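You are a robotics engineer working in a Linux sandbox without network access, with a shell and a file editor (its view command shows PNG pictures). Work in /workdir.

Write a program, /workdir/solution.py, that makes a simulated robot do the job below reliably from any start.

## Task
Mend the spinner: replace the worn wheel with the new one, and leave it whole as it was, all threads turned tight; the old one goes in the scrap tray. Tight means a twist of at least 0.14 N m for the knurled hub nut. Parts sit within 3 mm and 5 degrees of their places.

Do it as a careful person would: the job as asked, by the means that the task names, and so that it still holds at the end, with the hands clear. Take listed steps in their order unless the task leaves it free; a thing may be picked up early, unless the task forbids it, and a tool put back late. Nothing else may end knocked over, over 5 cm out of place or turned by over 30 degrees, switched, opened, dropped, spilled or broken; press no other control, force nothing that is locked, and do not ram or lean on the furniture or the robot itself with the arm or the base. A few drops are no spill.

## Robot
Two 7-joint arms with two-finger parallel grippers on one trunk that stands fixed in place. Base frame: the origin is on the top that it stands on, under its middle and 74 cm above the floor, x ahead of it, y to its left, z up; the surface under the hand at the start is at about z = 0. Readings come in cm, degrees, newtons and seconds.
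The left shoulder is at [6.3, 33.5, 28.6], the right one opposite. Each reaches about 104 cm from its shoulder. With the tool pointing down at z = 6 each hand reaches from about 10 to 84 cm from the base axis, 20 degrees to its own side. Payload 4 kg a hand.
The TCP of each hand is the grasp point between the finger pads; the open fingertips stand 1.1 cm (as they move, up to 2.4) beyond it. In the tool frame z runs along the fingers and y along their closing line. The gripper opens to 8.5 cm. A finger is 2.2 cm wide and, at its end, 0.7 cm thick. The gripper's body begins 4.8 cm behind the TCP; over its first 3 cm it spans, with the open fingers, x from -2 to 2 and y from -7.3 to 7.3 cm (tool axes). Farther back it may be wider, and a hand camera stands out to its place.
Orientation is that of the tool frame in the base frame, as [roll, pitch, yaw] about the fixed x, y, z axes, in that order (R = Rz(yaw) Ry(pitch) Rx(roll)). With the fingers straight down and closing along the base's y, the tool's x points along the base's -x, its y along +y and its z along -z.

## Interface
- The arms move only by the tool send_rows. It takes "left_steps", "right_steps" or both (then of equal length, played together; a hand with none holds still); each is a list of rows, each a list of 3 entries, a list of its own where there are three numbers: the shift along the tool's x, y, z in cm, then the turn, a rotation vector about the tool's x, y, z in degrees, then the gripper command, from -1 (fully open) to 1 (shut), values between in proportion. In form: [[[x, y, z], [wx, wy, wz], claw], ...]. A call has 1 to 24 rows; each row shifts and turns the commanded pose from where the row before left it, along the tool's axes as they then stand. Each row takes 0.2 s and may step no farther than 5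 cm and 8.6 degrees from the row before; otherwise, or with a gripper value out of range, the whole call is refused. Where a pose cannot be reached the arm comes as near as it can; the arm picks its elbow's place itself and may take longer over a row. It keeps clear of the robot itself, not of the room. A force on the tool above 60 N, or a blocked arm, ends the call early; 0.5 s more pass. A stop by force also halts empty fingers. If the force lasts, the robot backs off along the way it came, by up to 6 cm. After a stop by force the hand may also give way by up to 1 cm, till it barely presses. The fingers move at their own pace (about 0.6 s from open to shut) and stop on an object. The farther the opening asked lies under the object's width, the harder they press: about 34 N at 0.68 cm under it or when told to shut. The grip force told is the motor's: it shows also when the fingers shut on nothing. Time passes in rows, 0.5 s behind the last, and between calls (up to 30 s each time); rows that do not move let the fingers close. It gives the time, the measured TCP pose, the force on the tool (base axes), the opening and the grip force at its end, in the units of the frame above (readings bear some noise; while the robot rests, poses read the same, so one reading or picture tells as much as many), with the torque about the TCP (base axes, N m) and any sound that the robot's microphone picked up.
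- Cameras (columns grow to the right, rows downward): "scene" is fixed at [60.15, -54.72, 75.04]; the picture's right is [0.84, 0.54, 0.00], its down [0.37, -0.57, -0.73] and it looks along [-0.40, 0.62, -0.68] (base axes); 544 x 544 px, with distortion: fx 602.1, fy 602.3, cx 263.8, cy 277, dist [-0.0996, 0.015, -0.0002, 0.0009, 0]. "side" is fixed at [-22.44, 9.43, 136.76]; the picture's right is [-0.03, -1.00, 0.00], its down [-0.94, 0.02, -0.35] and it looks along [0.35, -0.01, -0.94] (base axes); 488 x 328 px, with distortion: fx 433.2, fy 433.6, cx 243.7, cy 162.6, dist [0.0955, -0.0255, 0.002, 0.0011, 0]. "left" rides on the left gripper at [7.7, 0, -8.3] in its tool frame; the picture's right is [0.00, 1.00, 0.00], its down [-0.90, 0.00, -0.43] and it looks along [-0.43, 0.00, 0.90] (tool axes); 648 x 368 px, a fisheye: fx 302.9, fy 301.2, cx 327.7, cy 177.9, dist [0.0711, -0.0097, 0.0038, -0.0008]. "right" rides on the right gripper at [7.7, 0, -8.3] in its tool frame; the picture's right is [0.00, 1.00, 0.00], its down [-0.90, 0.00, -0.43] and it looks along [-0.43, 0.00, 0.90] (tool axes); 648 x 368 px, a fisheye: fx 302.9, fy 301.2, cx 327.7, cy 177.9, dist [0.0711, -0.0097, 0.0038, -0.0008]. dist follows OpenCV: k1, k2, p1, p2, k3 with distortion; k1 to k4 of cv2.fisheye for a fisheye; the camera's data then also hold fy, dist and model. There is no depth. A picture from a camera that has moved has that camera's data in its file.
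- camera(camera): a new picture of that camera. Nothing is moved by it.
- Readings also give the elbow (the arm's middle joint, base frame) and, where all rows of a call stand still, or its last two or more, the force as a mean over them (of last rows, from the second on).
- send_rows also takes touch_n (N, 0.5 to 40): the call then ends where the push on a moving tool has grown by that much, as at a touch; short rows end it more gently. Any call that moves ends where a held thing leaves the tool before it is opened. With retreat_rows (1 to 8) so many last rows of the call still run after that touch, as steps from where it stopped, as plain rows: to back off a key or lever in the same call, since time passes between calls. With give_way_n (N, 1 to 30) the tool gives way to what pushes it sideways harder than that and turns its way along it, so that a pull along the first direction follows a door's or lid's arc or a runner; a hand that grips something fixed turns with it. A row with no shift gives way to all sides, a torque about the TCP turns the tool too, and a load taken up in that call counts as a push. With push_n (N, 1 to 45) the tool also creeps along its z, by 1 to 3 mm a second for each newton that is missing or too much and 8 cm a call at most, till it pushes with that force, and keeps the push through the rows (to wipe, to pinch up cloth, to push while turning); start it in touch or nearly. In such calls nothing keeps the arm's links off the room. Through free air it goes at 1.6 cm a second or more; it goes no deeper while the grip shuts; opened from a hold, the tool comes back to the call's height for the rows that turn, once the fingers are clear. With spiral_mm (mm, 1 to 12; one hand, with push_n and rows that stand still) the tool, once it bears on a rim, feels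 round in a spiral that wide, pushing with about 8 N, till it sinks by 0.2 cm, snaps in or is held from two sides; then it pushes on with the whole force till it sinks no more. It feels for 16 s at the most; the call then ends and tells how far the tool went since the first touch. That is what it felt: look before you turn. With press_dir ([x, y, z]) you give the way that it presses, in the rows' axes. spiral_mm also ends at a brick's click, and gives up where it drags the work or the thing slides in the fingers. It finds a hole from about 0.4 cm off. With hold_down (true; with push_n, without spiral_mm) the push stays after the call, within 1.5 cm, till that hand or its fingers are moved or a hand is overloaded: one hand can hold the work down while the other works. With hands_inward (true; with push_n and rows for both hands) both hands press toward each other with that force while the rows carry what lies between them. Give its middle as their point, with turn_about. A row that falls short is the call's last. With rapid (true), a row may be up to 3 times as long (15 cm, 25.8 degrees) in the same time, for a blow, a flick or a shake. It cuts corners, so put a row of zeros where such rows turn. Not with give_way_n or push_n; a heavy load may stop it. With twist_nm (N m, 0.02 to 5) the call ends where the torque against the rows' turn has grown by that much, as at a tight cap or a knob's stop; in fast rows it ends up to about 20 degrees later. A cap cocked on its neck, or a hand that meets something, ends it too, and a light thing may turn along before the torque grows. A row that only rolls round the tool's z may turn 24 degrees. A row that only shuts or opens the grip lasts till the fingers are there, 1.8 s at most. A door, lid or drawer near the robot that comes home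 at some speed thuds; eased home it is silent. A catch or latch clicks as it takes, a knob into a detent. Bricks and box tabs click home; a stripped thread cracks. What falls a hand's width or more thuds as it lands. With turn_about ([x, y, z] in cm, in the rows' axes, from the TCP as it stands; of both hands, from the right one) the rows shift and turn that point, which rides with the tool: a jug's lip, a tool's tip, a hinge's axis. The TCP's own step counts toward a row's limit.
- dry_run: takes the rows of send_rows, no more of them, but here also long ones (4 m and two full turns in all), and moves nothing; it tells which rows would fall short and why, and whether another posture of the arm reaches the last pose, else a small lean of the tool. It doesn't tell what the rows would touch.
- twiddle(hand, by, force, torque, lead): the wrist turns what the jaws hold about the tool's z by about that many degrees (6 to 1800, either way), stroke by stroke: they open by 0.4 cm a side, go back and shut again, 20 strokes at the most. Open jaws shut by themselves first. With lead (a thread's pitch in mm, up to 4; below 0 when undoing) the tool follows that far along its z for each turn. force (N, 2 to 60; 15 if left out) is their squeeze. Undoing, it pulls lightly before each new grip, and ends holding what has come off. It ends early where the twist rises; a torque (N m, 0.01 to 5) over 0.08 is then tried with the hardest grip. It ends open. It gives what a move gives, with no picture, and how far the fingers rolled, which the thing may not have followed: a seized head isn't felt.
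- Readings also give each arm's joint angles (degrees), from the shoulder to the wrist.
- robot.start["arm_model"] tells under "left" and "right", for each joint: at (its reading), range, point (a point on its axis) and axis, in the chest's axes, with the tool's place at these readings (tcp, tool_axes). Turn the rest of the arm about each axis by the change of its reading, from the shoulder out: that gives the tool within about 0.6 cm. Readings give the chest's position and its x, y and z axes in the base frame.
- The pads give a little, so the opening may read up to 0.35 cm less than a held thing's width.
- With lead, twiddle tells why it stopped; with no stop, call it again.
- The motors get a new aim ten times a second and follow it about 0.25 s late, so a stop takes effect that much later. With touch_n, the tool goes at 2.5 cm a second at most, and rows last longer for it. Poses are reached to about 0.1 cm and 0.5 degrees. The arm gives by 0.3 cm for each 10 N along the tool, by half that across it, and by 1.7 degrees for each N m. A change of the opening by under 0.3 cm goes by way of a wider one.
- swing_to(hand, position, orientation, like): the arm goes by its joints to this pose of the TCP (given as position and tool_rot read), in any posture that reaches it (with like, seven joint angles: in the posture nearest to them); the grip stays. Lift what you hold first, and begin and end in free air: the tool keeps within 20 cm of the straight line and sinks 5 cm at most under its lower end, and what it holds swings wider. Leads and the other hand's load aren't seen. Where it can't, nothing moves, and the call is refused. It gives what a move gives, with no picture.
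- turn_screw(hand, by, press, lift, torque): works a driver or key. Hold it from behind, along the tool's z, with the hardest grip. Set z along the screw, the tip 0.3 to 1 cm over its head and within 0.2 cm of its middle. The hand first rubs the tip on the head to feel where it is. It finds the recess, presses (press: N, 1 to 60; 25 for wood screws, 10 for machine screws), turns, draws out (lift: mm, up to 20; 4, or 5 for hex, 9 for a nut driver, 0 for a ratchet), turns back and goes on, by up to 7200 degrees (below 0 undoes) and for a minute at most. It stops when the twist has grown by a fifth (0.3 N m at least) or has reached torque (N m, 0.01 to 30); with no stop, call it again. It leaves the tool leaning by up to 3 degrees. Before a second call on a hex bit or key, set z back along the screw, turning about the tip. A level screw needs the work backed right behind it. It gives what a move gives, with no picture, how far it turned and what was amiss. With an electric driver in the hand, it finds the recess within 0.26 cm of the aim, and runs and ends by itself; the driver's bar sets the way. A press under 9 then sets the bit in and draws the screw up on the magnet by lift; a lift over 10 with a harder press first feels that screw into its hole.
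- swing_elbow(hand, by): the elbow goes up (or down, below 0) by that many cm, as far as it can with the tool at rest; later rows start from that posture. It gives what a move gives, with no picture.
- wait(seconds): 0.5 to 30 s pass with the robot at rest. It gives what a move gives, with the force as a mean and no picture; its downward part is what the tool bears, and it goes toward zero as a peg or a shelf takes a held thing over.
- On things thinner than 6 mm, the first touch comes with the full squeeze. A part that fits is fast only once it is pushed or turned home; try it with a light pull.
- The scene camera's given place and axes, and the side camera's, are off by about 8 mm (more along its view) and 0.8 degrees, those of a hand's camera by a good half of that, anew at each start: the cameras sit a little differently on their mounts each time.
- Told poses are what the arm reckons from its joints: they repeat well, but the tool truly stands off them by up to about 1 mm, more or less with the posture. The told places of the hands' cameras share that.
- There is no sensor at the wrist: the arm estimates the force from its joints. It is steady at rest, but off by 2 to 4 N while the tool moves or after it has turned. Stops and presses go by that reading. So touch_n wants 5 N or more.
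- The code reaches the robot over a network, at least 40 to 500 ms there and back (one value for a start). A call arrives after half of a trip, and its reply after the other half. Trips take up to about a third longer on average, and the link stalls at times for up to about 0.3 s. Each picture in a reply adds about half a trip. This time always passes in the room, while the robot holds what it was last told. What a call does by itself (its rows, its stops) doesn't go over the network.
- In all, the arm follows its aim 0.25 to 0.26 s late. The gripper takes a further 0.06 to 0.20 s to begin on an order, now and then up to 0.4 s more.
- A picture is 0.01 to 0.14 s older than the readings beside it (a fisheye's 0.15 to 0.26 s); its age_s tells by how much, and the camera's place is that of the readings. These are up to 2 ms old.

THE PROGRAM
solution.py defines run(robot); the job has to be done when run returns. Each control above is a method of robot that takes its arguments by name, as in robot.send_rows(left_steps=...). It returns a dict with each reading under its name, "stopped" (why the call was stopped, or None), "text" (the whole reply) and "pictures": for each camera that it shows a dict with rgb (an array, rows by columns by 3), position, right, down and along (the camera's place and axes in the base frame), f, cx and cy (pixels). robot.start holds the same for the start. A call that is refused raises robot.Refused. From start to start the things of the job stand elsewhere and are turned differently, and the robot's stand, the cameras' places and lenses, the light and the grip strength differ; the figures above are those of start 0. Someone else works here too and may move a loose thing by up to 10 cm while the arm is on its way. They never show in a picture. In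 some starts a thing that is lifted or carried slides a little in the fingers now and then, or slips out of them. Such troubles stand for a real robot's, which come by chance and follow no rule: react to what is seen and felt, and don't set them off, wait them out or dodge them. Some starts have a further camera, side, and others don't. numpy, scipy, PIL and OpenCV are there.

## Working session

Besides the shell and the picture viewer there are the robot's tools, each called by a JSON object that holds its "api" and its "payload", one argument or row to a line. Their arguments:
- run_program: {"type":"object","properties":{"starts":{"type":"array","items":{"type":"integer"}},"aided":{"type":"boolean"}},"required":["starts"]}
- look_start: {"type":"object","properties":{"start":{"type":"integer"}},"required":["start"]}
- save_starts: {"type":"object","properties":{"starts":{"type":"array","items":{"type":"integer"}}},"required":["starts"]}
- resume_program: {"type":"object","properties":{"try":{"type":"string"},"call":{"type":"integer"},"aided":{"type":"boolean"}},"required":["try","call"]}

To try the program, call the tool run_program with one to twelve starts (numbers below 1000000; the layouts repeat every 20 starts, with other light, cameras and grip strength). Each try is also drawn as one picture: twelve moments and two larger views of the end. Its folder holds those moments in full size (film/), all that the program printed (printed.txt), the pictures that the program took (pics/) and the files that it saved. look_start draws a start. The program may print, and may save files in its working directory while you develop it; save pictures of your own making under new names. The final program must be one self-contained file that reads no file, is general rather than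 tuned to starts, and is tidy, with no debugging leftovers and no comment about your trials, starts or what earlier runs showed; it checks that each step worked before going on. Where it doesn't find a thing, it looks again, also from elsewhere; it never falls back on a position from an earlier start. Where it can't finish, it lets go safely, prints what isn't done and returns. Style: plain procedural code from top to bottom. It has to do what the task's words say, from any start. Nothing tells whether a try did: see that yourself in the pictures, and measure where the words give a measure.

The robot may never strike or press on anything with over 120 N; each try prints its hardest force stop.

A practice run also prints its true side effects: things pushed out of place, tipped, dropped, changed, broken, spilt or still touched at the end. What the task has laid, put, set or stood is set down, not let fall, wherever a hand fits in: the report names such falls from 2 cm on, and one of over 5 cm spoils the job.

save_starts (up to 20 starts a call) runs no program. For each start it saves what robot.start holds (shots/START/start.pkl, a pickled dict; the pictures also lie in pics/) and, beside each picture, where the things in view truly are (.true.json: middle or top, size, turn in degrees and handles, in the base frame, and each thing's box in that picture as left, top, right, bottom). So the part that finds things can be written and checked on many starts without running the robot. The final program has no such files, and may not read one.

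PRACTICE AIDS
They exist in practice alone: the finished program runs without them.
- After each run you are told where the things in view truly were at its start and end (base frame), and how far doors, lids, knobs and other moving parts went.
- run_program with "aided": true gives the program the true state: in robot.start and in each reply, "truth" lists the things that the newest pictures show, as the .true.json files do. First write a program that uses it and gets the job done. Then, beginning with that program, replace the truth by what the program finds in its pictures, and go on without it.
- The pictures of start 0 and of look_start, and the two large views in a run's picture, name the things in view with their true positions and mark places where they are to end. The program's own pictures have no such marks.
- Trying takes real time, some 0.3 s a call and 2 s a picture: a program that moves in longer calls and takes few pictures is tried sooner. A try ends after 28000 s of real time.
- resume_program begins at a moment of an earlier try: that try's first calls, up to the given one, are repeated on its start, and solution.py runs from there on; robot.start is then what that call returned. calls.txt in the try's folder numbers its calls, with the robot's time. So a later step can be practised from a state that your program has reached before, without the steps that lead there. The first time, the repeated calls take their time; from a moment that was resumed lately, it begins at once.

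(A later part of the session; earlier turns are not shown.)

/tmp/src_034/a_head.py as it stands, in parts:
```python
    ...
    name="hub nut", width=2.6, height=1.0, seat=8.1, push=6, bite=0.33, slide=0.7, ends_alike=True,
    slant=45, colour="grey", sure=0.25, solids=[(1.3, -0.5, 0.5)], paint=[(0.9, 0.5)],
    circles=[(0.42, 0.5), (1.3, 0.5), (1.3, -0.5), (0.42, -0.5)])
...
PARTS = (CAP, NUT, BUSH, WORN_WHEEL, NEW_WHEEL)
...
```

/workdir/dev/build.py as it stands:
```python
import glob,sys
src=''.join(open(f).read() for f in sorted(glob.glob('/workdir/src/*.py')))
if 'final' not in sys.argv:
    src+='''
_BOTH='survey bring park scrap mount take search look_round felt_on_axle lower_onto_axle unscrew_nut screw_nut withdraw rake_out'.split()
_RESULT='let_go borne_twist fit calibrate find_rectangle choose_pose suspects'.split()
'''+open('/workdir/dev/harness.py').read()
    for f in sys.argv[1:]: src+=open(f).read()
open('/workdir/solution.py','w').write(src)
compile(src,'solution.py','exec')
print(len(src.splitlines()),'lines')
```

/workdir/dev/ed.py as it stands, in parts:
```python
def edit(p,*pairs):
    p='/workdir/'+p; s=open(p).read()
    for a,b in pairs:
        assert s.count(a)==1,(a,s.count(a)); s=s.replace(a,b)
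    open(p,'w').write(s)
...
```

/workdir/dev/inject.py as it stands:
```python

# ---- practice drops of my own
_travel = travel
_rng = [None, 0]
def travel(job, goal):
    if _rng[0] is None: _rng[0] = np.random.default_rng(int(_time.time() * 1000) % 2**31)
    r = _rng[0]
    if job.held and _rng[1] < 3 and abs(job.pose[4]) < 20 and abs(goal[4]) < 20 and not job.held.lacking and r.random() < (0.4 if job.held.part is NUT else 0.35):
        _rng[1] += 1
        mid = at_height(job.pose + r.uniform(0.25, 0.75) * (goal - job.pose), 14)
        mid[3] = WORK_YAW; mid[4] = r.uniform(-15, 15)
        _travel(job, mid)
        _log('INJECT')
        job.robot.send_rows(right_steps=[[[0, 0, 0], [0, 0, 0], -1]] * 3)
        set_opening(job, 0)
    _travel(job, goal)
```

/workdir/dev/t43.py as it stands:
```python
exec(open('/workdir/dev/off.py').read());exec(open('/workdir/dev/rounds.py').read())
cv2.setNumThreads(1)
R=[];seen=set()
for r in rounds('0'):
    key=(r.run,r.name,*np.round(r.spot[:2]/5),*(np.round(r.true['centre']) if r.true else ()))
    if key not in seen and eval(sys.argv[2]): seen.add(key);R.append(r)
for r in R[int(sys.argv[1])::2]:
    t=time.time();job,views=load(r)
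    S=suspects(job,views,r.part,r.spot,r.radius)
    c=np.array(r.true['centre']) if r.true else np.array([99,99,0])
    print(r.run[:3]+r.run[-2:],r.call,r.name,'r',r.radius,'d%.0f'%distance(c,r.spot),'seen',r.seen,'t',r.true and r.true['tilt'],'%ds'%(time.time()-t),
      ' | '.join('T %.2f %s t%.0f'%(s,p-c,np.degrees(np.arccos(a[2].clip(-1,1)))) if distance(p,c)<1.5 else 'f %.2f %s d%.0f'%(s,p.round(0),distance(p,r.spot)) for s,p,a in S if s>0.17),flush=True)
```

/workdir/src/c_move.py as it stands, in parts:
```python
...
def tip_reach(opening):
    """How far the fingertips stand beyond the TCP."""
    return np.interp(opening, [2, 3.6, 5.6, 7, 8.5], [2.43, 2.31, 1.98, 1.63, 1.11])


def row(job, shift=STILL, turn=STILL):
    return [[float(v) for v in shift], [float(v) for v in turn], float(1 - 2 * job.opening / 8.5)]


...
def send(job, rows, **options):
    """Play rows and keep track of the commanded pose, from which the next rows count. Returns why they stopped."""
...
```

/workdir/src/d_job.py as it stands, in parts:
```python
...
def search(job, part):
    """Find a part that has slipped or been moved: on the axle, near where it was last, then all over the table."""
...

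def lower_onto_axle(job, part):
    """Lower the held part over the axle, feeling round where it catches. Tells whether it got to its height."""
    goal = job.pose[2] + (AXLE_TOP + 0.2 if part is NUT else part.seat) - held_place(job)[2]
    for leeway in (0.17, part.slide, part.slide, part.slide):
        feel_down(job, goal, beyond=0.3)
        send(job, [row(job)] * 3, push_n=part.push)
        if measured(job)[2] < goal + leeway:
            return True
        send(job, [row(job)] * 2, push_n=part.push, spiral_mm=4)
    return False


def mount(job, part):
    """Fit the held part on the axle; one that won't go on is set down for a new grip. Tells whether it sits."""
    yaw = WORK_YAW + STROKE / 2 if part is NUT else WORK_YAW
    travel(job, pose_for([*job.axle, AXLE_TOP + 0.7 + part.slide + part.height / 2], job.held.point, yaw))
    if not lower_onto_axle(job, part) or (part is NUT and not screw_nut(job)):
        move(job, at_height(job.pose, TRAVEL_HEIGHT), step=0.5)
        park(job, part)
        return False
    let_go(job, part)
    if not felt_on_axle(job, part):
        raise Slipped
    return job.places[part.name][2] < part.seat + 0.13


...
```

```bash
cd /workdir; dev/e 039; dev/drops 039; wc -l /tmp/b0 /tmp/b1 /tmp/b43_nut.txt
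```

```text
== 039_start124 
   [new wheel mount] park@124 take@133  tw0.53
== 039_start125 
   [worn wheel scrap] sear@108 take@111  tw0.36 
   [hub cap mount] low[0.1,0.1,-0.4]t0@239 let[0.1,0.0,-0.4]t0@242 take@246
== 039_start126  tw0.45 take@223 tw0.31 take@341 tw0.45 take@459 tw0.34 take@577 tw0.26 take@695 tw0.32
== 039_start127 
   [hub nut mount] sear@155 (0.640 [29.3 31.6 0.5] [-0.0 -0.0 1. ]) (0.697 [29.3 31.5 0.5] [0.0 0.0 1. ]) take@173 park@179 take@188 tw0.35
== 039_start128 
   [new wheel mount] sear@123 (0.975 [ 24.9 -13.4 1.1] [0. 0. 1.]) HIGHWAY empty@133 HIGHWAY empty@137 HIGHWAY empty@140 (0.918 [ 24.9 -13.3 1.1] [0. 0. 1.]) take@143 HIGHWAY empty@144 sp  tw0.33
== 039_start129 
   [new wheel mount] park@124 take@133  tw0.37
== 039_start130 
   [new wheel mount] sear@123 (0.954 [29.2 34.2 1.2] [0. 0. 1.]) take@132 park@138 let[-0.0,-0.0,0.3]t0@144 take@147  tw0.42
== 039_start131 
   [new wheel mount] sear@123 (0.990 [11.7 24.2 1.0] [-0.0 0.0 1. ]) (0.947 [11.7 24.2 1.1 ] [0. 0. 1.]) take@146 park@152 take@161  tw0.33
== 039_start132  tw0.44
== 039_start133  tw0.52
== 039_start134 
   [new wheel mount] park@125 take@133 low[0.1,-0.0,0.4]t0@141 sp let[0.1,-0.1,0.4]t0@148  tw0.43 
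   [hub cap mount] low[-0.1,-0.0,-0.2]t0@244 let[-0.2,-0.0,-0.2]t0@247
== 039_start135 
   [worn wheel scrap] DROP@106 sear@108 take@111 DROP@118 sear@120 (0.845 [26.1 -4.6 1.0] [0. 0. 1.]) HIGHWAY empty@138 (0.862 [26.1 -4.5 1. ] [0. 0. 1.]) take@142 
   [new wheel mount] sear@165 (0.952 [17.6 25.2 1.0] [0. 0. 1.]) (0.984 [17.5 25.1 1. ] [0. 0. 1.]) take@184 
   [bush mount] DROP@207 sear@209 (0.752 [15.9 10.3 0.9] [-0.0 -0.0 1. ]) take@220 DROP@227 sear@229 (0.697 [12.8 12.3 0.9 ] [-0. -0. -1.]) take@238 park@245 let[0.1,-0.0,0.1]t90@251 sear@253 (0.530 [20.3 -9.9 1.1] [ 0.5 -0.8 0.0]) take@262 park@268 sear@276 (0.643 [17.1 12. 0.9] [-0.0 0.0 1. ]) take@285 sp 
   [hub nut mount] low[0.1,-0.1,0.4]t0@312 sp tw0.39
039_start135 OK  worn/scrap [0, 0, 11]->(-0.9,-11.6,1.0) t180 ; worn/scrap [2, -9, 14]->(-0.9,-11.6,1.0) t180 ; bush/mount [-7, 1, 14]->(-11.1,3.3,0.9) t0 ; bush/mount [-8, 2, 14]->(-14.2,5.3,0.9) t180
  76 /tmp/b0
  68 /tmp/b1
   0 /tmp/b43_nut.txt
 144 total
```

```bash
cd /workdir && dev/lg 039_start126 214 226 nut | cut -c1-130; dev/lg 039_start126 336 342 nut | cut -c1-130; dev/lg 039_start125 237 262 cap | cut -c1-130; cat > dev/t52.py <<'E'
exec(open('/workdir/dev/off.py').read())
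import re
P={p.name:p for p in PARTS}
for d in sorted(glob.glob('/workdir/runs/0[23][3-9]_*')):
    try: L=open(d+'/log.txt').read().splitlines()
    except: continue
    out=[]
    for i,l in enumerate(L):
        m=re.match(r'    >felt_on_axle (.*) \[call',l)
        if m and '>search' not in L[i-1]:
            p=P[m.group(1)];j=i
            while '<felt_on_axle' not in L[j]: j+=1
            z=float(re.search(r't\d+ \[([^]]*)\]',L[j-1]).group(1).split()[2]);w=float(re.search(r' w (\S+)',L[j-1]).group(1))
            out.append('%s %.2f'%(p.name[-4:],z-tip_reach(max(p.width/2-.3,1.3))-p.seat-p.height/2))
    if len(out)>3: print(d.split('/')[-1][:3],d.split('start')[1],' '.join(out))
E
python dev/t52.py
```

```text
#214 rows1 [22.04 2.06 10.15 -201.2 0.1 -0.1] Fz-1.9 w 3.17
#215 rows4 [22.07 2.06 10.16 -208.2 -0 -0.2] Fz-1.7 w 2.59
#216 rows1 [22.07 2.06 10.15 -208.7 0 -0.2] Fz-0.8 w 3.17
#217 rows4 [22.09 2.04 10.15 -215.8 0 -0.2] Fz-1.8 w 2.52
#218 rows1 [22.09 2.04 10.15 -216.4 -0 -0.2] Fz-2.5 w 3.24
<borne_twist = 0.455
<screw_nut = True
#219 rows1 [22.09 2.04 10.15 -216.4 -0 -0.2] Fz-2.2 w 3.85
#220 rows5 [22.03 2.04 12.23 -216.3 0 -0.2] Fz-1.4 w 3.85
>felt_on_axle hub nut 
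#221 rows5 [22.05 2.04 12.21 -216.3 -0.1 0.3] Fz-1.3 w 1.33
#222 rows6 T [22.1 1.95 11.16 -216.4 -0.1 0.3] Fz1.2 w 1.33 TOUCH
#223 rows3 T [22.13 1.99 11.16 -216.4 -0.1 0.3] Fz0.9 w 1.33 TOUCH
<felt_on_axle = True
>take hub nut 0 
>unscrew_nut 
#224 rows5 [21.91 1.97 12.27 -215.8 0 -0.2] Fz0.7 w 3.85
#225 rows5 T [21.96 2.02 10.26 -215.9 0 -0.2] Fz0.9 w 3.85
#226 rows15 [22.06 2.01 10.35 -23.8 -0.2 0.3] Fz2.1 w 2.52
#336 rows1 [21.99 2.04 10.13 -216.3 0.2 -0.1] Fz-1.7 w 3.17
<borne_twist = 0.315
<screw_nut = True
#337 rows1 [21.99 2.04 10.13 -216.3 0.2 -0.1] Fz-1.9 w 3.74
#338 rows5 [21.96 2.01 12.13 -216.3 0.2 -0.1] Fz-1.6 w 3.74
>felt_on_axle hub nut 
#339 rows5 [21.96 2 12.12 -216.3 0.2 -0.1] Fz-1.3 w 1.3
#340 rows6 T [22.01 2.01 11.16 -216.3 0.2 -0.1] Fz0.4 w 1.3 TOUCH
#341 rows3 T [22.01 2.01 11.16 -216.3 0.2 -0.1] Fz-0.1 w 1.3 TOUCH
<felt_on_axle = True
>take hub nut 0 
>unscrew_nut 
#342 rows5 [22.05 1.97 12.27 -215.8 -0.3 -0.1] Fz0.2 w 3.74
#237 rows1 [29.06 22.97 2.57 -120.2 -0.1 0.1] Fz0.8 w 3.6
>mount hub cap 
#238 rows16 [27 11.96 13.3 -120.2 -0.1 0.1] Fz0.1 w 3.6
>lower_onto_axle hub cap 
#239 cam cap [27.1,12.0,12.2] y-93 t0
INHAND lower_onto_axle hub cap [0.11 0.06 -0.37] tilt 0
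#240 rows17 T [26.98 11.95 9.22 -120.2 -0.1 0.1] Fz0.0 w 3.6
#241 rows3 {'push_n': 15} [26.95 11.96 9.09 -120.2 -0 -0] Fz15.8 w 3.6
#242 cam cap [27.0,12.0,8.0] y-93 t0
INHAND let_go hub cap [0.08 0.02 -0.38] tilt 0
#243 rows1 [26.97 11.96 9.18 -120.2 -0.1 0.1] Fz0.4 w 4.88
#244 rows6 [26.94 11.91 11.52 -120.2 0 0.1] Fz-1.5 w 4.88
>felt_on_axle hub cap 
#245 rows5 [27.04 12.1 11.68 -120.2 0.1 0.1] Fz2.8 w 1.48
#246 rows2 T [27.03 12.1 11.7 -120.2 -0.1 0.1] Fz1.4 w 1.48 TOUCH {'heard': 'snap'}
<felt_on_axle = True
>take hub cap 0 
choose [26.96 11.94 9.67 -120 0 0]
#248 rows5 [26.96 11.85 12.85 -119.7 0.1 0.1] Fz0.4 w 4.75
#249 rows8 T [26.97 11.89 9.59 -119.6 0.1 0.1] Fz-0.4 w 4.75
#250 rows1 [26.95 11.85 9.69 -119.6 0.1 0] Fz0.5 w 3.6
#251 rows10 [26.93 11.82 12.01 -119.7 0.1 0] Fz-1.0 w 3.6 {'heard': 'pop'}
>mount hub cap 
#252 rows5 [26.93 11.84 13.39 -120.2 -0 -0] Fz-1.0 w 3.6
>lower_onto_axle hub cap 
#253 cam cap [27.0,12.0,11.8] y-94 t0
INHAND lower_onto_axle hub cap [0.09 -0.02 0.07] tilt 0
#254 rows17 T [26.91 11.91 9.71 -120.2 -0 -0] Fz2.5 w 3.6 TOUCH
#255 rows2 T [26.92 11.94 9.71 -120.2 -0 -0] Fz0.8 w 3.6 TOUCH
#256 rows3 {'push_n': 15} [26.89 11.88 9.56 -120.1 0.2 -0.1] Fz13.3 w 3.6 {'heard': 'snap'}
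#257 cam cap [27.0,12.0,8.0] y-94 t0
INHAND let_go hub cap [0.07 0.04 0.04] tilt 0
#258 rows1 [26.89 11.88 9.56 -120.1 0.2 -0.2] Fz-0.5 w 4.75
#259 rows6 [26.9 11.88 12.01 -120.1 0.2 -0.2] Fz-2.4 w 4.75
>felt_on_axle hub cap 
#260 rows5 [26.96 11.94 11.99 -120.1 -0.4 0.3] Fz-2.3 w 1.48
#261 rows4 T [26.95 11.92 11.57 -120.1 -0.4 0.2] Fz2.4 w 1.48 TOUCH
<felt_on_axle = True
#262 rows5 [26.9 11.8 30.13 -120.1 -0.1 0.2] Fz1.7 w 1.48
023 41 heel 0.07 bush 0.06  nut 0.09  cap 0.12
023 42 heel -0.01 bush -0.03  nut 0.04  cap 0.03
023 43 heel -0.05 bush -0.06  nut 0.00  cap -0.00
023 44 heel -0.03 bush -0.02  nut 0.03  cap 0.02
023 45 heel -0.04 bush -0.05  nut -0.02  cap -0.01
023 46 heel -0.02 bush -0.02  nut 0.04  cap 0.03
023 47 heel 0.01 bush -0.02  nut 0.06  cap 0.04
023 48 heel 0.02 bush 0.01  nut 0.06  cap 0.07
023 49 heel -0.02 bush -0.03  nut 0.05  cap 0.02
023 50 heel -0.02 bush -0.02  nut 0.00  cap 0.01
023 51 heel -0.02 bush -0.02  nut 0.04  cap 0.03
024 10 heel -0.00 bush 0.01  nut 0.07  cap 0.06
024 3 heel -0.02 bush -0.02  nut 0.03  cap 0.04
024 5 heel -0.00 bush 1.06 bush 0.01  nut 0.04  cap 0.04
024 52 heel 0.01 bush -0.00  nut 0.07  cap 0.07
024 53 heel 0.01 bush -0.02  nut 0.05  cap 0.06
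024 54 heel -0.02 bush -0.02  nut 0.01  cap 0.02
024 55 heel -0.01 bush -0.02  nut 0.03  cap 0.01
024 56 heel 0.01 bush -0.00  nut 0.04  cap 0.06
024 57 heel -0.00 bush -0.00  nut 0.04  cap 0.04
024 58 heel -0.00 bush -0.00  nut 0.06  cap 0.04
024 8 heel 0.01 bush -0.01  nut 0.04  cap 0.05
029 60 heel 0.01 bush -0.00  nut 0.04  cap 0.04
029 61 heel -0.02 bush -0.05  nut 0.00  cap -0.00
029 62 heel 0.01 bush -0.00  nut 0.05  cap 0.05
029 63 heel -0.01 bush -0.00  nut 0.03  cap 0.04
029 64 heel -0.04 bush -0.03  nut 0.01  cap 0.01
029 65 heel -0.01 bush -0.03  nut 0.04  cap -0.00
029 66 heel -0.02 bush 0.01  nut 0.05  cap 0.05
029 67 heel 0.03 bush -0.00  nut 0.04  cap 0.07
029 68 heel 0.01 bush -0.01  nut 0.05  cap 0.03
029 69 heel -0.01 bush -0.02  nut 0.05  cap 0.04
029 70 heel -0.00 bush -0.00  nut 0.04  cap 0.05
029 71 heel -0.01 bush -0.00  nut 0.04  cap 0.06
033 80 heel -0.00 bush -0.01  nut 0.05  cap 0.03
033 81 heel -0.16 bush -0.08  nut -0.09  cap -0.11
033 82 heel 0.02 bush -0.00  nut 0.03  cap 0.05
033 85 heel -0.07 bush -0.07  nut -0.04  cap -0.03
033 86 heel -0.04 bush -0.06  nut 0.01  cap -0.01
033 87 heel -0.04 bush -0.03  nut 0.04  cap 0.01
033 88 heel 0.02 bush 0.01  nut 0.05  cap 0.07
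033 89 heel -0.01 bush -0.02  nut 0.03  cap 0.03
038 112 heel -0.02 bush -0.01  nut 0.05  cap 0.03
038 113 heel 0.01 bush -0.01  nut 0.04  cap 0.01
038 114 heel -0.02 bush -0.02  nut 0.05  cap 0.03
038 115 heel -0.02 bush -0.02  nut 0.03  cap 0.03
038 116 heel -0.09 bush -0.08  nut -0.03  cap -0.03
038 117 heel -0.01 bush -0.02  nut 0.05  cap 0.03
038 118 heel -0.07 bush -0.05  nut 0.02  cap 0.02
038 119 heel -0.04 bush -0.02  nut 0.02  cap 0.01
038 120 heel -0.03 bush -0.00  nut 0.01  cap 0.03
038 121 heel -0.02 bush -0.02  nut 0.04  cap 0.02
038 122 heel 0.04 bush 0.03  nut 0.08  cap 0.07
038 123 heel -0.01 bush -0.00  nut 0.06  cap 0.02
039 124 heel -0.02 bush -0.04  nut 0.05  cap 0.03
039 125 heel -0.00 bush -0.01  nut 0.07  cap 0.17  cap 0.04
039 126 heel 0.09 bush 0.08  nut 0.13  nut 0.13  nut 0.13  nut 0.13  nut 0.14  nut 0.11  cap 0.11
039 127 heel -0.01 bush -0.01  nut 0.01  cap 0.04
039 128 heel 0.03 bush 0.05  nut 0.09  cap 0.08
039 129 heel -0.03 bush -0.02  nut 0.03  cap 0.04
039 130 heel -0.02 bush -0.02  nut 0.03  cap 0.02
039 131 heel -0.07 bush -0.09  nut -0.02  cap -0.03
039 132 heel -0.02 bush -0.01  nut 0.04  cap 0.03
039 133 heel -0.03 bush -0.01  nut 0.04  cap 0.02
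039 134 heel -0.00 bush -0.00  nut 0.07  cap 0.07
039 135 heel 0.04 bush 0.02  nut 0.10  cap 0.08
```

```bash
cd /workdir && cat > /tmp/e.py <<'E'
exec(open('/workdir/dev/ed.py').read())
edit('src/d_job.py',
('''    return job.places[part.name][2] < part.seat + 0.13
''','''    if job.places[part.name][2] > part.seat + 0.27:
        return False
    press_home(job, part)
    return True
'''),
('''        send(job, [row(job)] * 3, push_n=part.push)
        if measured''','''        press_home(job, part)
        if measured'''),
('''def lower_onto_axle(job, part):''','''def press_home(job, part):
    send(job, [row(job)] * 3, push_n=part.push)


def lower_onto_axle(job, part):'''))
E
python /tmp/e.py; python dev/build.py; pgrep -f t43.py; wc -l /tmp/b0 /tmp/b1
```

```text
1210 lines
9986
9987
  85 /tmp/b0
  72 /tmp/b1
 157 total
```

{"api": "run_program", "payload": {
  "starts": [126,136,137,138,139,140,141,142,143,144,145,146],
  "aided": true
}}

```text
start 126: the program ran to its end; ended at 523 s after 251 calls; force stops 0; side effects: none; picture: runs/040_start126/film.png
truly, at the start (base frame, cm): new wheel middle [24.0, 22.1, 1.0], turned -63.0 degrees; hub cap middle [22.0, 2.0, 8.0], turned -90.0 degrees; worn wheel middle [22.0, 2.0, 5.8], turned -90.0 degrees; scrap tray top [27.0, -25.0, 0.4], turned -90.0 degrees; leaflet middle [55.6, -9.6, 13.3], turned -88.0 degrees; scrap tray middle [27.0, -25.0, 1.3], turned -90.0 degrees
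truly, at the end (base frame, cm): new wheel middle [22.0, 2.0, 5.8], turned -63.0 degrees; hub cap middle [22.0, 2.0, 8.0], turned -90.0 degrees; worn wheel middle [27.1, -24.9, 1.4], turned -119.0 degrees; scrap tray top [27.0, -25.0, 0.4], turned -90.0 degrees; leaflet middle [55.6, -9.6, 13.3], turned -88.0 degrees
The spinner is mended, its nut bears 0.48 N m, and the worn wheel lies in the scrap tray.
sim 523.3 real 476 calls 251

start 136: the program ran to its end; ended at 639 s after 259 calls; force stops 0; side effects: none; picture: runs/040_start136/film.png
truly, at the start (base frame, cm): new wheel middle [3.4, 12.9, 1.0], turned -20.0 degrees; hub cap middle [27.0, 7.0, 8.0], turned -90.0 degrees; worn wheel middle [27.0, 7.0, 5.8], turned -90.0 degrees; scrap tray top [32.0, -20.0, 0.4], turned -90.0 degrees; leaflet middle [57.0, -4.2, 13.3], turned -86.0 degrees; scrap tray middle [32.0, -20.0, 1.3], turned -90.0 degrees
truly, at the end (base frame, cm): new wheel middle [27.0, 7.0, 5.8], turned 25.0 degrees; hub cap middle [27.0, 7.0, 8.0], turned -90.0 degrees; worn wheel middle [32.0, -19.8, 1.4], turned -120.0 degrees; scrap tray top [32.0, -20.0, 0.4], turned -90.0 degrees; leaflet middle [57.0, -4.2, 13.3], turned -86.0 degrees; scrap tray middle [32.0, -20.0, 1.3], turned -90.0 degrees
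The spinner is mended, its nut bears 0.45 N m, and the worn wheel lies in the scrap tray.
sim 637.8 real 559 calls 259

start 137: the program ran to its end; ended at 555 s after 251 calls; force stops 0; side effects: none; picture: runs/040_start137/film.png
truly, at the start (base frame, cm): new wheel middle [26.0, 14.8, 1.0], turned -32.0 degrees; hub cap middle [27.0, 2.0, 8.0], turned -90.0 degrees; worn wheel middle [27.0, 2.0, 5.8], turned -90.0 degrees; scrap tray top [32.0, -25.0, 0.4], turned -90.0 degrees; scrap tray middle [32.0, -25.0, 1.3], turned -90.0 degrees; leaflet middle [57.3, 14.4, 13.3], turned -80.0 degrees
truly, at the end (base frame, cm): new wheel middle [27.0, 2.0, 5.8], turned -47.0 degrees; hub cap middle [27.0, 2.0, 8.0], turned -90.0 degrees; worn wheel middle [32.0, -24.7, 1.4], turned -150.0 degrees; scrap tray top [32.0, -25.0, 0.4], turned -90.0 degrees; leaflet middle [57.3, 14.4, 13.3], turned -80.0 degrees
The spinner is mended, its nut bears 0.38 N m, and the worn wheel lies in the scrap tray.
sim 554.7 real 473 calls 251

start 138: the program ran to its end; ended at 558 s after 264 calls; force stops 0; side effects: none; picture: runs/040_start138/film.png
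truly, at the start (base frame, cm): new wheel middle [20.6, 32.2, 1.0], turned -35.0 degrees; hub cap middle [27.0, 17.0, 8.0], turned -90.0 degrees; worn wheel middle [27.0, 17.0, 5.8], turned -90.0 degrees; scrap tray top [32.0, -10.0, 0.4], turned -90.0 degrees; scrap tray middle [32.0, -10.0, 1.3], turned -90.0 degrees; leaflet middle [58.3, 24.8, 13.3], turned -91.0 degrees
truly, at the end (base frame, cm): new wheel middle [27.0, 17.0, 5.8], turned 10.0 degrees; hub cap middle [27.0, 17.0, 8.0], turned -90.0 degrees; worn wheel middle [31.8, -10.1, 1.4], turned -90.0 degrees; scrap tray top [32.0, -10.0, 0.4], turned -90.0 degrees; scrap tray middle [32.0, -10.0, 1.3], turned -90.0 degrees
The spinner is mended, its nut bears 0.30 N m, and the worn wheel lies in the scrap tray.
sim 557.7 real 515 calls 264

start 139: the program ran to its end; ended at 631 s after 280 calls; force stops 0; side effects: none; picture: runs/040_start139/film.png
truly, at the start (base frame, cm): new wheel middle [32.2, 23.3, 1.0], turned 136.0 degrees; hub cap middle [22.0, 2.0, 8.0], turned -90.0 degrees; worn wheel middle [22.0, 2.0, 5.8], turned -90.0 degrees; scrap tray top [27.0, -25.0, 0.4], turned -90.0 degrees; leaflet middle [49.9, 7.8, 13.3], turned -89.0 degrees; scrap tray middle [27.0, -25.0, 1.3], turned -90.0 degrees
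truly, at the end (base frame, cm): new wheel middle [22.0, 2.0, 5.8], turned 137.0 degrees; hub cap middle [22.0, 2.0, 8.0], turned -90.0 degrees; worn wheel middle [27.2, -24.6, 1.4], turned -120.0 degrees; scrap tray top [27.0, -25.0, 0.4], turned -90.0 degrees; leaflet middle [49.9, 7.8, 13.3], turned -89.0 degrees
The spinner is mended, its nut bears 0.51 N m, and the worn wheel lies in the scrap tray.
sim 630.7 real 574 calls 280

start 140: the program ran to its end; ended at 699 s after 314 calls; force stops 0; side effects: none; picture: runs/040_start140/film.png
truly, at the start (base frame, cm): new wheel middle [15.9, 26.0, 1.0], turned 94.0 degrees; hub cap middle [17.0, 7.0, 8.0], turned -90.0 degrees; worn wheel middle [17.0, 7.0, 5.8], turned -90.0 degrees; scrap tray top [22.0, -20.0, 0.4], turned -90.0 degrees; leaflet middle [51.2, -1.1, 13.3], turned -91.0 degrees; scrap tray middle [22.0, -20.0, 1.3], turned -90.0 degrees
truly, at the end (base frame, cm): new wheel middle [17.0, 7.0, 5.8], turned 97.0 degrees; hub cap middle [17.0, 7.0, 8.0], turned -90.0 degrees; worn wheel middle [22.0, -20.1, 1.4], turned -117.0 degrees; scrap tray top [22.0, -20.0, 0.4], turned -90.0 degrees; leaflet middle [51.2, -1.1, 13.3], turned -91.0 degrees; scrap tray middle [22.0, -20.0, 1.3], turned -90.0 degrees
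The spinner is mended, its nut bears 0.30 N m, and the worn wheel lies in the scrap tray.
sim 699.0 real 680 calls 314

start 141: the program ran to its end; ended at 598 s after 252 calls; force stops 0; side effects: none; picture: runs/040_start141/film.png
truly, at the start (base frame, cm): new wheel middle [10.3, 12.6, 1.0], turned 4.0 degrees; hub cap middle [22.0, -3.0, 8.0], turned -90.0 degrees; worn wheel middle [22.0, -3.0, 5.8], turned -90.0 degrees; scrap tray top [27.0, -30.0, 0.4], turned -90.0 degrees; leaflet middle [55.0, -2.7, 13.3], turned -86.0 degrees; scrap tray middle [27.0, -30.0, 1.3], turned -90.0 degrees
truly, at the end (base frame, cm): new wheel middle [22.0, -3.0, 5.8], turned 4.0 degrees; hub cap middle [22.0, -3.0, 8.0], turned -90.0 degrees; worn wheel middle [27.3, -29.4, 1.4], turned -119.0 degrees; scrap tray top [27.0, -30.0, 0.4], turned -90.0 degrees; leaflet middle [55.0, -2.7, 13.3], turned -86.0 degrees
The spinner is mended, its nut bears 0.35 N m, and the worn wheel lies in the scrap tray.
sim 597.5 real 503 calls 252

start 142: the program ran to its end; ended at 571 s after 250 calls; force stops 0; side effects: none; picture: runs/040_start142/film.png
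truly, at the start (base frame, cm): new wheel middle [22.1, 25.8, 1.0], turned -63.0 degrees; hub cap middle [22.0, 12.0, 8.0], turned -90.0 degrees; worn wheel middle [22.0, 12.0, 5.8], turned -90.0 degrees; scrap tray top [27.0, -15.0, 0.4], turned -90.0 degrees; leaflet middle [55.4, 19.5, 13.3], turned -86.0 degrees; scrap tray middle [27.0, -15.0, 1.3], turned -90.0 degrees
truly, at the end (base frame, cm): new wheel middle [22.0, 12.0, 5.8], turned -63.0 degrees; hub cap middle [22.0, 12.0, 8.0], turned -90.0 degrees; worn wheel middle [27.0, -14.9, 1.4], turned -118.0 degrees; scrap tray top [27.0, -15.0, 0.4], turned -90.0 degrees; scrap tray middle [27.0, -15.0, 1.3], turned -90.0 degrees; leaflet middle [55.4, 19.5, 13.3], turned -86.0 degrees
The spinner is mended, its nut bears 0.37 N m, and the worn wheel lies in the scrap tray.
sim 570.7 real 525 calls 250

start 143: the program ran to its end; ended at 514 s after 248 calls; force stops 0; side effects: none; picture: runs/040_start143/film.png
truly, at the start (base frame, cm): new wheel middle [28.5, 22.3, 1.0], turned -83.0 degrees; hub cap middle [22.0, 2.0, 8.0], turned -90.0 degrees; worn wheel middle [22.0, 2.0, 5.8], turned -90.0 degrees; scrap tray top [27.0, -25.0, 0.4], turned -90.0 degrees; leaflet middle [49.4, -3.2, 13.3], turned -105.0 degrees; scrap tray middle [27.0, -25.0, 1.3], turned -90.0 degrees
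truly, at the end (base frame, cm): new wheel middle [22.0, 2.0, 5.8], turned -84.0 degrees; hub cap middle [22.0, 2.0, 8.0], turned -90.0 degrees; worn wheel middle [27.2, -24.6, 1.4], turned -75.0 degrees; scrap tray top [27.0, -25.0, 0.4], turned -90.0 degrees; leaflet middle [49.4, -3.2, 13.3], turned -105.0 degrees
The spinner is mended, its nut bears 0.40 N m, and the worn wheel lies in the scrap tray.
sim 513.5 real 476 calls 248

start 144: the program ran to its end; ended at 660 s after 292 calls; force stops 0; side effects: none; picture: runs/040_start144/film.png
truly, at the start (base frame, cm): new wheel middle [29.6, 29.5, 1.0], turned -128.0 degrees; hub cap middle [27.0, 7.0, 8.0], turned -90.0 degrees; worn wheel middle [27.0, 7.0, 5.8], turned -90.0 degrees; scrap tray top [32.0, -20.0, 0.4], turned -90.0 degrees; leaflet middle [56.0, 18.5, 13.3], turned -84.0 degrees; scrap tray middle [32.0, -20.0, 1.3], turned -90.0 degrees
truly, at the end (base frame, cm): new wheel middle [27.0, 7.0, 5.8], turned -112.0 degrees; hub cap middle [27.0, 7.0, 8.0], turned -88.0 degrees; worn wheel middle [32.1, -19.8, 1.4], turned -120.0 degrees; scrap tray top [32.0, -20.0, 0.4], turned -90.0 degrees; leaflet middle [56.0, 18.5, 13.3], turned -84.0 degrees; scrap tray middle [32.0, -20.0, 1.3], turned -90.0 degrees
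The spinner is mended, its nut bears 0.51 N m, and the worn wheel lies in the scrap tray.
sim 660.1 real 610 calls 292

start 145: the program ran to its end; ended at 556 s after 243 calls; force stops 0; side effects: none; picture: runs/040_start145/film.png
truly, at the start (base frame, cm): new wheel middle [15.0, 12.4, 1.0], turned -134.0 degrees; hub cap middle [27.0, 12.0, 8.0], turned -90.0 degrees; worn wheel middle [27.0, 12.0, 5.8], turned -90.0 degrees; scrap tray top [32.0, -15.0, 0.4], turned -90.0 degrees; leaflet middle [54.2, 21.1, 13.3], turned -93.0 degrees; scrap tray middle [32.0, -15.0, 1.3], turned -90.0 degrees
truly, at the end (base frame, cm): new wheel middle [27.0, 12.0, 5.8], turned -134.0 degrees; hub cap middle [27.0, 12.0, 8.0], turned -90.0 degrees; worn wheel middle [32.1, -15.0, 1.4], turned -119.0 degrees; scrap tray top [32.0, -15.0, 0.4], turned -90.0 degrees; scrap tray middle [32.0, -15.0, 1.3], turned -90.0 degrees; leaflet middle [54.2, 21.1, 13.3], turned -93.0 degrees
The spinner is mended, its nut bears 0.36 N m, and the worn wheel lies in the scrap tray.
sim 556.0 real 489 calls 243

start 146: the program ran to its end; ended at 522 s after 252 calls; force stops 0; side effects: none; picture: runs/040_start146/film.png
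truly, at the start (base frame, cm): new wheel middle [24.0, 22.1, 1.0], turned -63.0 degrees; hub cap middle [22.0, 2.0, 8.0], turned -90.0 degrees; worn wheel middle [22.0, 2.0, 5.8], turned -90.0 degrees; scrap tray top [27.0, -25.0, 0.4], turned -90.0 degrees; leaflet middle [55.6, -9.6, 13.3], turned -88.0 degrees; scrap tray middle [27.0, -25.0, 1.3], turned -90.0 degrees
truly, at the end (base frame, cm): new wheel middle [22.0, 2.0, 5.8], turned -63.0 degrees; hub cap middle [22.0, 2.0, 8.0], turned -90.0 degrees; worn wheel middle [27.4, -24.9, 1.4], turned -119.0 degrees; scrap tray top [27.0, -25.0, 0.4], turned -90.0 degrees; leaflet middle [55.6, -9.6, 13.3], turned -88.0 degrees
The spinner is mended, its nut bears 0.38 N m, and the worn wheel lies in the scrap tray.
sim 521.9 real 487 calls 252
```

```bash
cd /workdir; dev/e 040; dev/drops 040; wc -l /tmp/b0 /tmp/b1 /tmp/b43_nut.txt
```

```text
== 040_start126  tw0.48
== 040_start136 
   [new wheel mount] HIGHWAY empty@119 
   [hub nut mount] sp tw0.45
== 040_start137  tw0.38
== 040_start138 
   [new wheel mount] park@124 take@133  tw0.30
== 040_start139 
   [new wheel mount] HIGHWAY empty@119 
   [hub nut mount] sear@158 (0.577 [27.6 20.1 0.8] [-0.0 0.0 1. ]) (0.595 [27.6 20.1 0.8] [-0.0 0.0 1. ]) take@177 low[0.1,0.0,0.3]t0@185 sp tw0.50
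== 040_start140 
   [hub nut park] DROP@81 sear@83 (0.624 [21.4 -2.9 0.5] [-0.0 0.0 1. ]) take@94 
   [worn wheel scrap] let[0.0,-0.0,0.3]t0@133 
   [new wheel mount] park@147 take@155 DROP@162 sear@164 (0.993 [22.6 25.6 1.1] [0. 0. 1.]) take@173 
   [hub nut mount] low[0.1,-0.1,0.4]t0@219 sp tw0.30
== 040_start141  tw0.35
== 040_start142  tw0.37
== 040_start143  tw0.39
== 040_start144 
   [new wheel mount] park@124 take@132 sp  tw0.51 
   [hub cap mount] sear@250 (0.468 [26.3 26.4 1.0] [0. 0. 1.]) (0.492 [26.4 26.4 1.0] [0. 0. 1.]) take@269
== 040_start145  tw0.36
== 040_start146  tw0.37
040_start140 OK  nut/park [3, -10, 14]->(4.3,-9.9,0.5) t0 ; new/mount [7, 16, 14]->(5.6,18.7,1.0) t0
  102 /tmp/b0
  101 /tmp/b1
  203 /tmp/b43_nut.txt
  406 total
```

```bash
cd /workdir && cp -r src /tmp/src_040 && python - <<'E'
import re
L=open('/tmp/b43_nut.txt').read().splitlines()
print('false >=0.2:')
for l in L:
    if any(float(s)>=0.2 for s in re.findall(r'f (\d\.\d+)',l)): print(' ',l[:170])
print('true near but weak/missed:')
for l in L:
    m=re.search(r' r (\d+) d(\d+) seen (\d)',l)
    if not m: print(l);continue
    T=re.findall(r'T (\d\.\d+)',l)
    if int(m.group(2))<=min(int(m.group(1)),12) and int(m.group(3))>=2 and (not T or float(T[0])<0.3): print(' ',l[:150])
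E
```

```text
false >=0.2:
  03276 34 hub nut r 4 d53 seen 3 t 90 9s f 0.22 [38. 12. 3.] d5
true near but weak/missed:
  02220 349 hub nut r 20 d0 seen 3 t 90 66s T 0.28 [ 0.21 -0.16 0.25] t82
  03077 289 hub nut r 20 d0 seen 3 t 90 36s T 0.26 [-0.18 -0.1 0.15] t84
  03276 119 hub nut r 4 d0 seen 3 t 90 9s T 0.26 [-0.01 0.02 0.26] t90
  03383 343 hub nut r 20 d0 seen 3 t 90 49s T 0.22 [-0.03 -0.11 0.45] t82
  03823 230 hub nut r 20 d0 seen 3 t 90 37s T 0.25 [-0. -0.03 0.21] t91
```

```bash
cd /workdir && sed -i 's/slant=45, colour="grey", sure=0.25/slant=45, colour="grey", sure=0.23/' src/a_head.py && python dev/build.py dev/inject.py
```

```text
1226 lines
```

{"api": "run_program", "payload": {
  "starts": [147,148,149,150,151,152,153,154,156,158],
  "aided": true
}}

```text
start 147: the program ran to its end; ended at 1173 s after 434 calls; force stops 0; side effects: none; picture: runs/041_start147/film.png
truly, at the start (base frame, cm): new wheel middle [26.6, -0.6, 1.0], turned -144.0 degrees; hub cap middle [27.0, 12.0, 8.0], turned -90.0 degrees; worn wheel middle [27.0, 12.0, 5.8], turned -90.0 degrees; scrap tray top [32.0, -15.0, 0.4], turned -90.0 degrees; leaflet middle [53.9, 12.3, 13.3], turned -103.0 degrees; scrap tray middle [32.0, -15.0, 1.3], turned -90.0 degrees
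truly, at the end (base frame, cm): new wheel middle [27.0, 12.0, 5.8], turned -144.0 degrees; hub cap middle [27.0, 12.0, 8.0], turned 45.0 degrees; worn wheel middle [32.0, -15.0, 1.4], turned -119.0 degrees; scrap tray top [32.0, -15.0, 0.4], turned -90.0 degrees; leaflet middle [53.9, 12.3, 13.3], turned -103.0 degrees; scrap tray middle [32.0, -15.0, 1.3], turned -90.0 degrees
The spinner is mended, its nut bears 0.33 N m, and the worn wheel lies in the scrap tray.
sim 1172.7 real 1566 calls 434

start 148: the program ran to its end; ended at 1575 s after 581 calls; force stops 0; side effects: none; picture: runs/041_start148/film.png
truly, at the start (base frame, cm): new wheel middle [16.8, -14.9, 1.0], turned 62.0 degrees; hub cap middle [17.0, -3.0, 8.0], turned -90.0 degrees; worn wheel middle [17.0, -3.0, 5.8], turned -90.0 degrees; scrap tray top [22.0, -30.0, 0.4], turned -90.0 degrees; leaflet middle [46.0, 4.0, 13.3], turned -96.0 degrees; scrap tray middle [22.0, -30.0, 1.3], turned -90.0 degrees
truly, at the end (base frame, cm): new wheel middle [17.0, -3.0, 5.8], turned 71.0 degrees; hub cap middle [17.0, -3.0, 8.0], turned 168.0 degrees; worn wheel middle [22.0, -29.4, 1.4], turned -134.0 degrees; scrap tray top [22.0, -30.0, 0.4], turned -90.0 degrees; leaflet middle [46.0, 4.0, 13.3], turned -96.0 degrees
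The spinner is mended, its nut bears 0.55 N m, and the worn wheel lies in the scrap tray.
sim 1574.6 real 2162 calls 581

start 149: the program ran to its end; ended at 628 s after 289 calls; force stops 0; side effects: none; picture: runs/041_start149/film.png
truly, at the start (base frame, cm): new wheel middle [11.1, 21.4, 1.0], turned 60.0 degrees; hub cap middle [17.0, 7.0, 8.0], turned -90.0 degrees; worn wheel middle [17.0, 7.0, 5.8], turned -90.0 degrees; scrap tray top [22.0, -20.0, 0.4], turned -90.0 degrees; leaflet middle [45.3, 18.9, 13.3], turned -79.0 degrees; scrap tray middle [22.0, -20.0, 1.3], turned -90.0 degrees
truly, at the end (base frame, cm): new wheel middle [17.0, 7.0, 5.8], turned 75.0 degrees; hub cap middle [17.0, 7.0, 8.0], turned -90.0 degrees; worn wheel middle [22.2, -19.9, 1.4], turned -119.0 degrees; scrap tray top [22.0, -20.0, 0.4], turned -90.0 degrees; leaflet middle [45.3, 18.9, 13.3], turned -79.0 degrees; scrap tray middle [22.0, -20.0, 1.3], turned -90.0 degrees
The spinner is mended, its nut bears 0.38 N m, and the worn wheel lies in the scrap tray.
sim 627.7 real 782 calls 289

start 150: the program ran to its end; ended at 1086 s after 411 calls; force stops 0; side effects: none; picture: runs/041_start150/film.png
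truly, at the start (base frame, cm): new wheel middle [31.4, 28.3, 1.0], turned -15.0 degrees; hub cap middle [27.0, 7.0, 8.0], turned -90.0 degrees; worn wheel middle [27.0, 7.0, 5.8], turned -90.0 degrees; scrap tray top [32.0, -20.0, 0.4], turned -90.0 degrees; leaflet middle [54.3, 14.0, 13.3], turned -87.0 degrees; scrap tray middle [32.0, -20.0, 1.3], turned -90.0 degrees
truly, at the end (base frame, cm): new wheel middle [27.0, 7.0, 5.8], turned -16.0 degrees; hub cap middle [27.0, 7.0, 8.0], turned 150.0 degrees; worn wheel middle [32.1, -19.6, 1.4], turned -120.0 degrees; scrap tray top [32.0, -20.0, 0.4], turned -90.0 degrees; leaflet middle [54.3, 14.0, 13.3], turned -87.0 degrees; scrap tray middle [32.0, -20.0, 1.3], turned -90.0 degrees
The spinner is mended, its nut bears 0.40 N m, and the worn wheel lies in the scrap tray.
sim 1084.8 real 1330 calls 411

start 151: the program ran to its end; ended at 903 s after 379 calls; force stops 0; side effects: wr worn was dropped, not set down; picture: runs/041_start151/film.png
truly, at the start (base frame, cm): new wheel middle [15.7, 16.6, 1.0], turned -105.0 degrees; hub cap middle [17.0, 2.0, 8.0], turned -90.0 degrees; worn wheel middle [17.0, 2.0, 5.8], turned -90.0 degrees; scrap tray top [22.0, -25.0, 0.4], turned -90.0 degrees; leaflet middle [41.7, 4.3, 13.3], turned -89.0 degrees; scrap tray middle [22.0, -25.0, 1.3], turned -90.0 degrees
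truly, at the end (base frame, cm): new wheel middle [17.0, 2.0, 5.8], turned -131.0 degrees; hub cap middle [17.0, 2.0, 8.0], turned -135.0 degrees; worn wheel middle [22.4, -20.9, 1.4], turned 175.0 degrees; scrap tray top [22.0, -25.0, 0.4], turned -90.0 degrees; leaflet middle [41.7, 4.3, 13.3], turned -89.0 degrees
The spinner is mended, its nut bears 0.41 N m, and the worn wheel lies in the scrap tray.
sim 902.9 real 1206 calls 379

start 152: the program ran to its end; ended at 1063 s after 448 calls; force stops 0; side effects: none; picture: runs/041_start152/film.png
truly, at the start (base frame, cm): new wheel middle [24.7, 22.8, 1.0], turned -77.0 degrees; hub cap middle [22.0, 2.0, 8.0], turned -90.0 degrees; worn wheel middle [22.0, 2.0, 5.8], turned -90.0 degrees; scrap tray top [27.0, -25.0, 0.4], turned -90.0 degrees; leaflet middle [49.0, -10.6, 13.3], turned -93.0 degrees; scrap tray middle [27.0, -25.0, 1.3], turned -90.0 degrees
truly, at the end (base frame, cm): new wheel middle [22.0, 2.0, 5.8], turned -77.0 degrees; hub cap middle [22.0, 2.0, 8.0], turned -16.0 degrees; worn wheel middle [27.1, -24.6, 1.4], turned -105.0 degrees; scrap tray top [27.0, -25.0, 0.4], turned -90.0 degrees; leaflet middle [49.0, -10.6, 13.3], turned -93.0 degrees
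The spinner is mended, its nut bears 0.55 N m, and the worn wheel lies in the scrap tray.
sim 1062.5 real 1348 calls 448

start 153: the program ran to its end; ended at 1417 s after 572 calls; force stops 0; side effects: none; picture: runs/041_start153/film.png
truly, at the start (base frame, cm): new wheel middle [20.2, 19.1, 1.0], turned -129.0 degrees; hub cap middle [27.0, 7.0, 8.0], turned -90.0 degrees; worn wheel middle [27.0, 7.0, 5.8], turned -90.0 degrees; scrap tray top [32.0, -20.0, 0.4], turned -90.0 degrees; leaflet middle [51.8, 8.8, 13.3], turned -86.0 degrees; scrap tray middle [32.0, -20.0, 1.3], turned -90.0 degrees
truly, at the end (base frame, cm): new wheel middle [27.0, 7.0, 5.8], turned -127.0 degrees; hub cap middle [27.0, 7.0, 8.1], turned -75.0 degrees; worn wheel middle [32.4, -19.6, 1.4], turned -120.0 degrees; scrap tray top [32.0, -20.0, 0.4], turned -90.0 degrees; leaflet middle [51.8, 8.8, 13.3], turned -86.0 degrees; scrap tray middle [32.0, -20.0, 1.3], turned -90.0 degrees
The spinner is mended, its nut bears 0.33 N m, and the worn wheel lies in the scrap tray.
sim 1416.6 real 1880 calls 572

start 154: the program ran to its end; ended at 835 s after 362 calls; force stops 0; side effects: none; picture: runs/041_start154/film.png
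truly, at the start (base frame, cm): new wheel middle [13.3, 23.9, 1.0], turned 47.0 degrees; hub cap middle [22.0, 2.0, 8.0], turned -90.0 degrees; worn wheel middle [22.0, 2.0, 5.8], turned -90.0 degrees; scrap tray top [27.0, -25.0, 0.4], turned -90.0 degrees; leaflet middle [48.5, 7.6, 13.3], turned -98.0 degrees; scrap tray middle [27.0, -25.0, 1.3], turned -90.0 degrees
truly, at the end (base frame, cm): new wheel middle [22.0, 2.0, 5.8], turned -41.0 degrees; hub cap middle [22.0, 2.0, 8.0], turned -90.0 degrees; worn wheel middle [27.3, -24.7, 1.4], turned -119.0 degrees; scrap tray top [27.0, -25.0, 0.4], turned -90.0 degrees; leaflet middle [48.5, 7.6, 13.3], turned -98.0 degrees
The spinner is mended, its nut bears 0.36 N m, and the worn wheel lies in the scrap tray.
sim 834.2 real 1052 calls 362

start 156: the program ran to its end; ended at 878 s after 389 calls; force stops 0; side effects: none; picture: runs/041_start156/film.png
truly, at the start (base frame, cm): new wheel middle [3.4, 12.9, 1.0], turned -20.0 degrees; hub cap middle [27.0, 7.0, 8.0], turned -90.0 degrees; worn wheel middle [27.0, 7.0, 5.8], turned -90.0 degrees; scrap tray top [32.0, -20.0, 0.4], turned -90.0 degrees; leaflet middle [57.0, -4.2, 13.3], turned -86.0 degrees; scrap tray middle [32.0, -20.0, 1.3], turned -90.0 degrees
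truly, at the end (base frame, cm): new wheel middle [27.0, 7.0, 5.8], turned 26.0 degrees; hub cap middle [27.0, 7.0, 8.0], turned -90.0 degrees; worn wheel middle [32.0, -20.1, 1.4], turned 38.0 degrees; scrap tray top [32.0, -20.0, 0.4], turned -90.0 degrees; leaflet middle [57.0, -4.2, 13.3], turned -86.0 degrees; scrap tray middle [32.0, -20.0, 1.3], turned -90.0 degrees
The spinner is mended, its nut bears 0.38 N m, and the worn wheel lies in the scrap tray.
sim 877.3 real 1114 calls 389

start 158: the program ran to its end; ended at 1169 s after 489 calls; force stops 0; side effects: none; picture: runs/041_start158/film.png
truly, at the start (base frame, cm): new wheel middle [20.6, 32.2, 1.0], turned -35.0 degrees; hub cap middle [27.0, 17.0, 8.0], turned -90.0 degrees; worn wheel middle [27.0, 17.0, 5.8], turned -90.0 degrees; scrap tray top [32.0, -10.0, 0.4], turned -90.0 degrees; scrap tray middle [32.0, -10.0, 1.3], turned -90.0 degrees; leaflet middle [58.3, 24.8, 13.3], turned -91.0 degrees
truly, at the end (base frame, cm): new wheel middle [27.0, 17.0, 5.8], turned 65.0 degrees; hub cap middle [27.0, 17.0, 8.0], turned 67.0 degrees; worn wheel middle [32.0, -9.8, 1.4], turned -42.0 degrees; scrap tray top [32.0, -10.0, 0.4], turned -90.0 degrees; scrap tray middle [32.0, -10.0, 1.3], turned -90.0 degrees
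The spinner is mended, its nut bears 0.38 N m, and the worn wheel lies in the scrap tray.
sim 1168.7 real 1571 calls 489
```

```bash
cd /workdir; dev/drops 041
```

```text
041_start147 OK  INJ cap/park [-5, 1, 14]->(-20.3,12.6,1.1) t180 ; INJ nut/mount [-1, 3, 14]->(-0.1,3.8,2.3) t90 ; INJ nut/mount [-1, 4, 14]->(0.6,5.0,1.5) t0
041_start148 OK  INJ cap/park [1, 7, 14]->(9.9,23.5,1.1) t180 ; nut/park [-1, 8, 14]->(-1.6,10.9,1.3) t90 ; INJ cap/mount [2, 8, 14]->(7.2,5.4,2.1) t180
041_start149 OK  INJ bush/mount [6, -9, 14]->(6.2,-8.6,0.9) t0
041_start150 OK  INJ cap/park [-3, 1, 14]->(-7.0,4.8,1.1) t180 ; INJ nut/park [-2, -5, 14]->(2.5,-4.3,1.5) t0 ; INJ worn/scrap [2, -10, 14]->(2.6,-10.9,1.0) t0
041_start151 OK  INJ worn/scrap [2, -12, 14]->(2.8,-16.4,1.0) t0 ; INJ worn/scrap [4, -21, 14]->(5.4,-22.9,1.4) t0 ; INJ cap/mount [1, -4, 14]->(6.4,-12.9,1.1) t180
041_start152 OK  INJ cap/park [-2, -7, 14]->(-14.1,-25.7,1.1) t180 ; INJ nut/park [1, -3, 14]->(14.0,-11.0,0.5) t180 ; INJ nut/mount [2, -4, 14]->(2.1,-9.6,0.5) t0
041_start153 OK  INJ nut/park [-2, -8, 14]->(-2.0,-7.7,1.3) t90 ; nut/park [-2, -10, 7]->(-1.5,-6.6,1.2) t144 ; INJ bush/park [1, 4, 14]->(1.9,10.9,0.9) t0 ; bush/mount [0, 0, 14]->(5.3,14.7,0.9) t67 ; INJ bush/mount [0, 6, 14]->(0.1,11.9,0.9) t0 ; nut/mount [-3, -11, 14]->(-3.6,-9.7,0.5) t180
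041_start154 OK  INJ nut/park [-1, 6, 14]->(-4.7,7.3,0.5) t180 ; INJ new/mount [-9, 18, 14]->(-4.7,27.6,1.0) t180 ; INJ nut/mount [-1, 7, 14]->(-1.1,14.7,0.5) t0
041_start156 OK  INJ bush/park [-2, -4, 14]->(-1.7,-3.6,1.9) t0 ; INJ worn/scrap [2, -9, 14]->(1.9,-9.7,1.0) t0 ; INJ worn/scrap [3, -18, 14]->(1.6,-10.1,1.0) t0
041_start158 OK  INJ cap/park [-3, -1, 14]->(-19.7,-7.4,1.1) t180 ; nut/park [-2, -8, 14]->(-1.3,-9.9,0.5) t180 ; INJ worn/scrap [1, -9, 14]->(5.0,-26.8,1.4) t0 ; INJ new/mount [-6, -1, 14]->(-5.8,-8.3,1.9) t22
```

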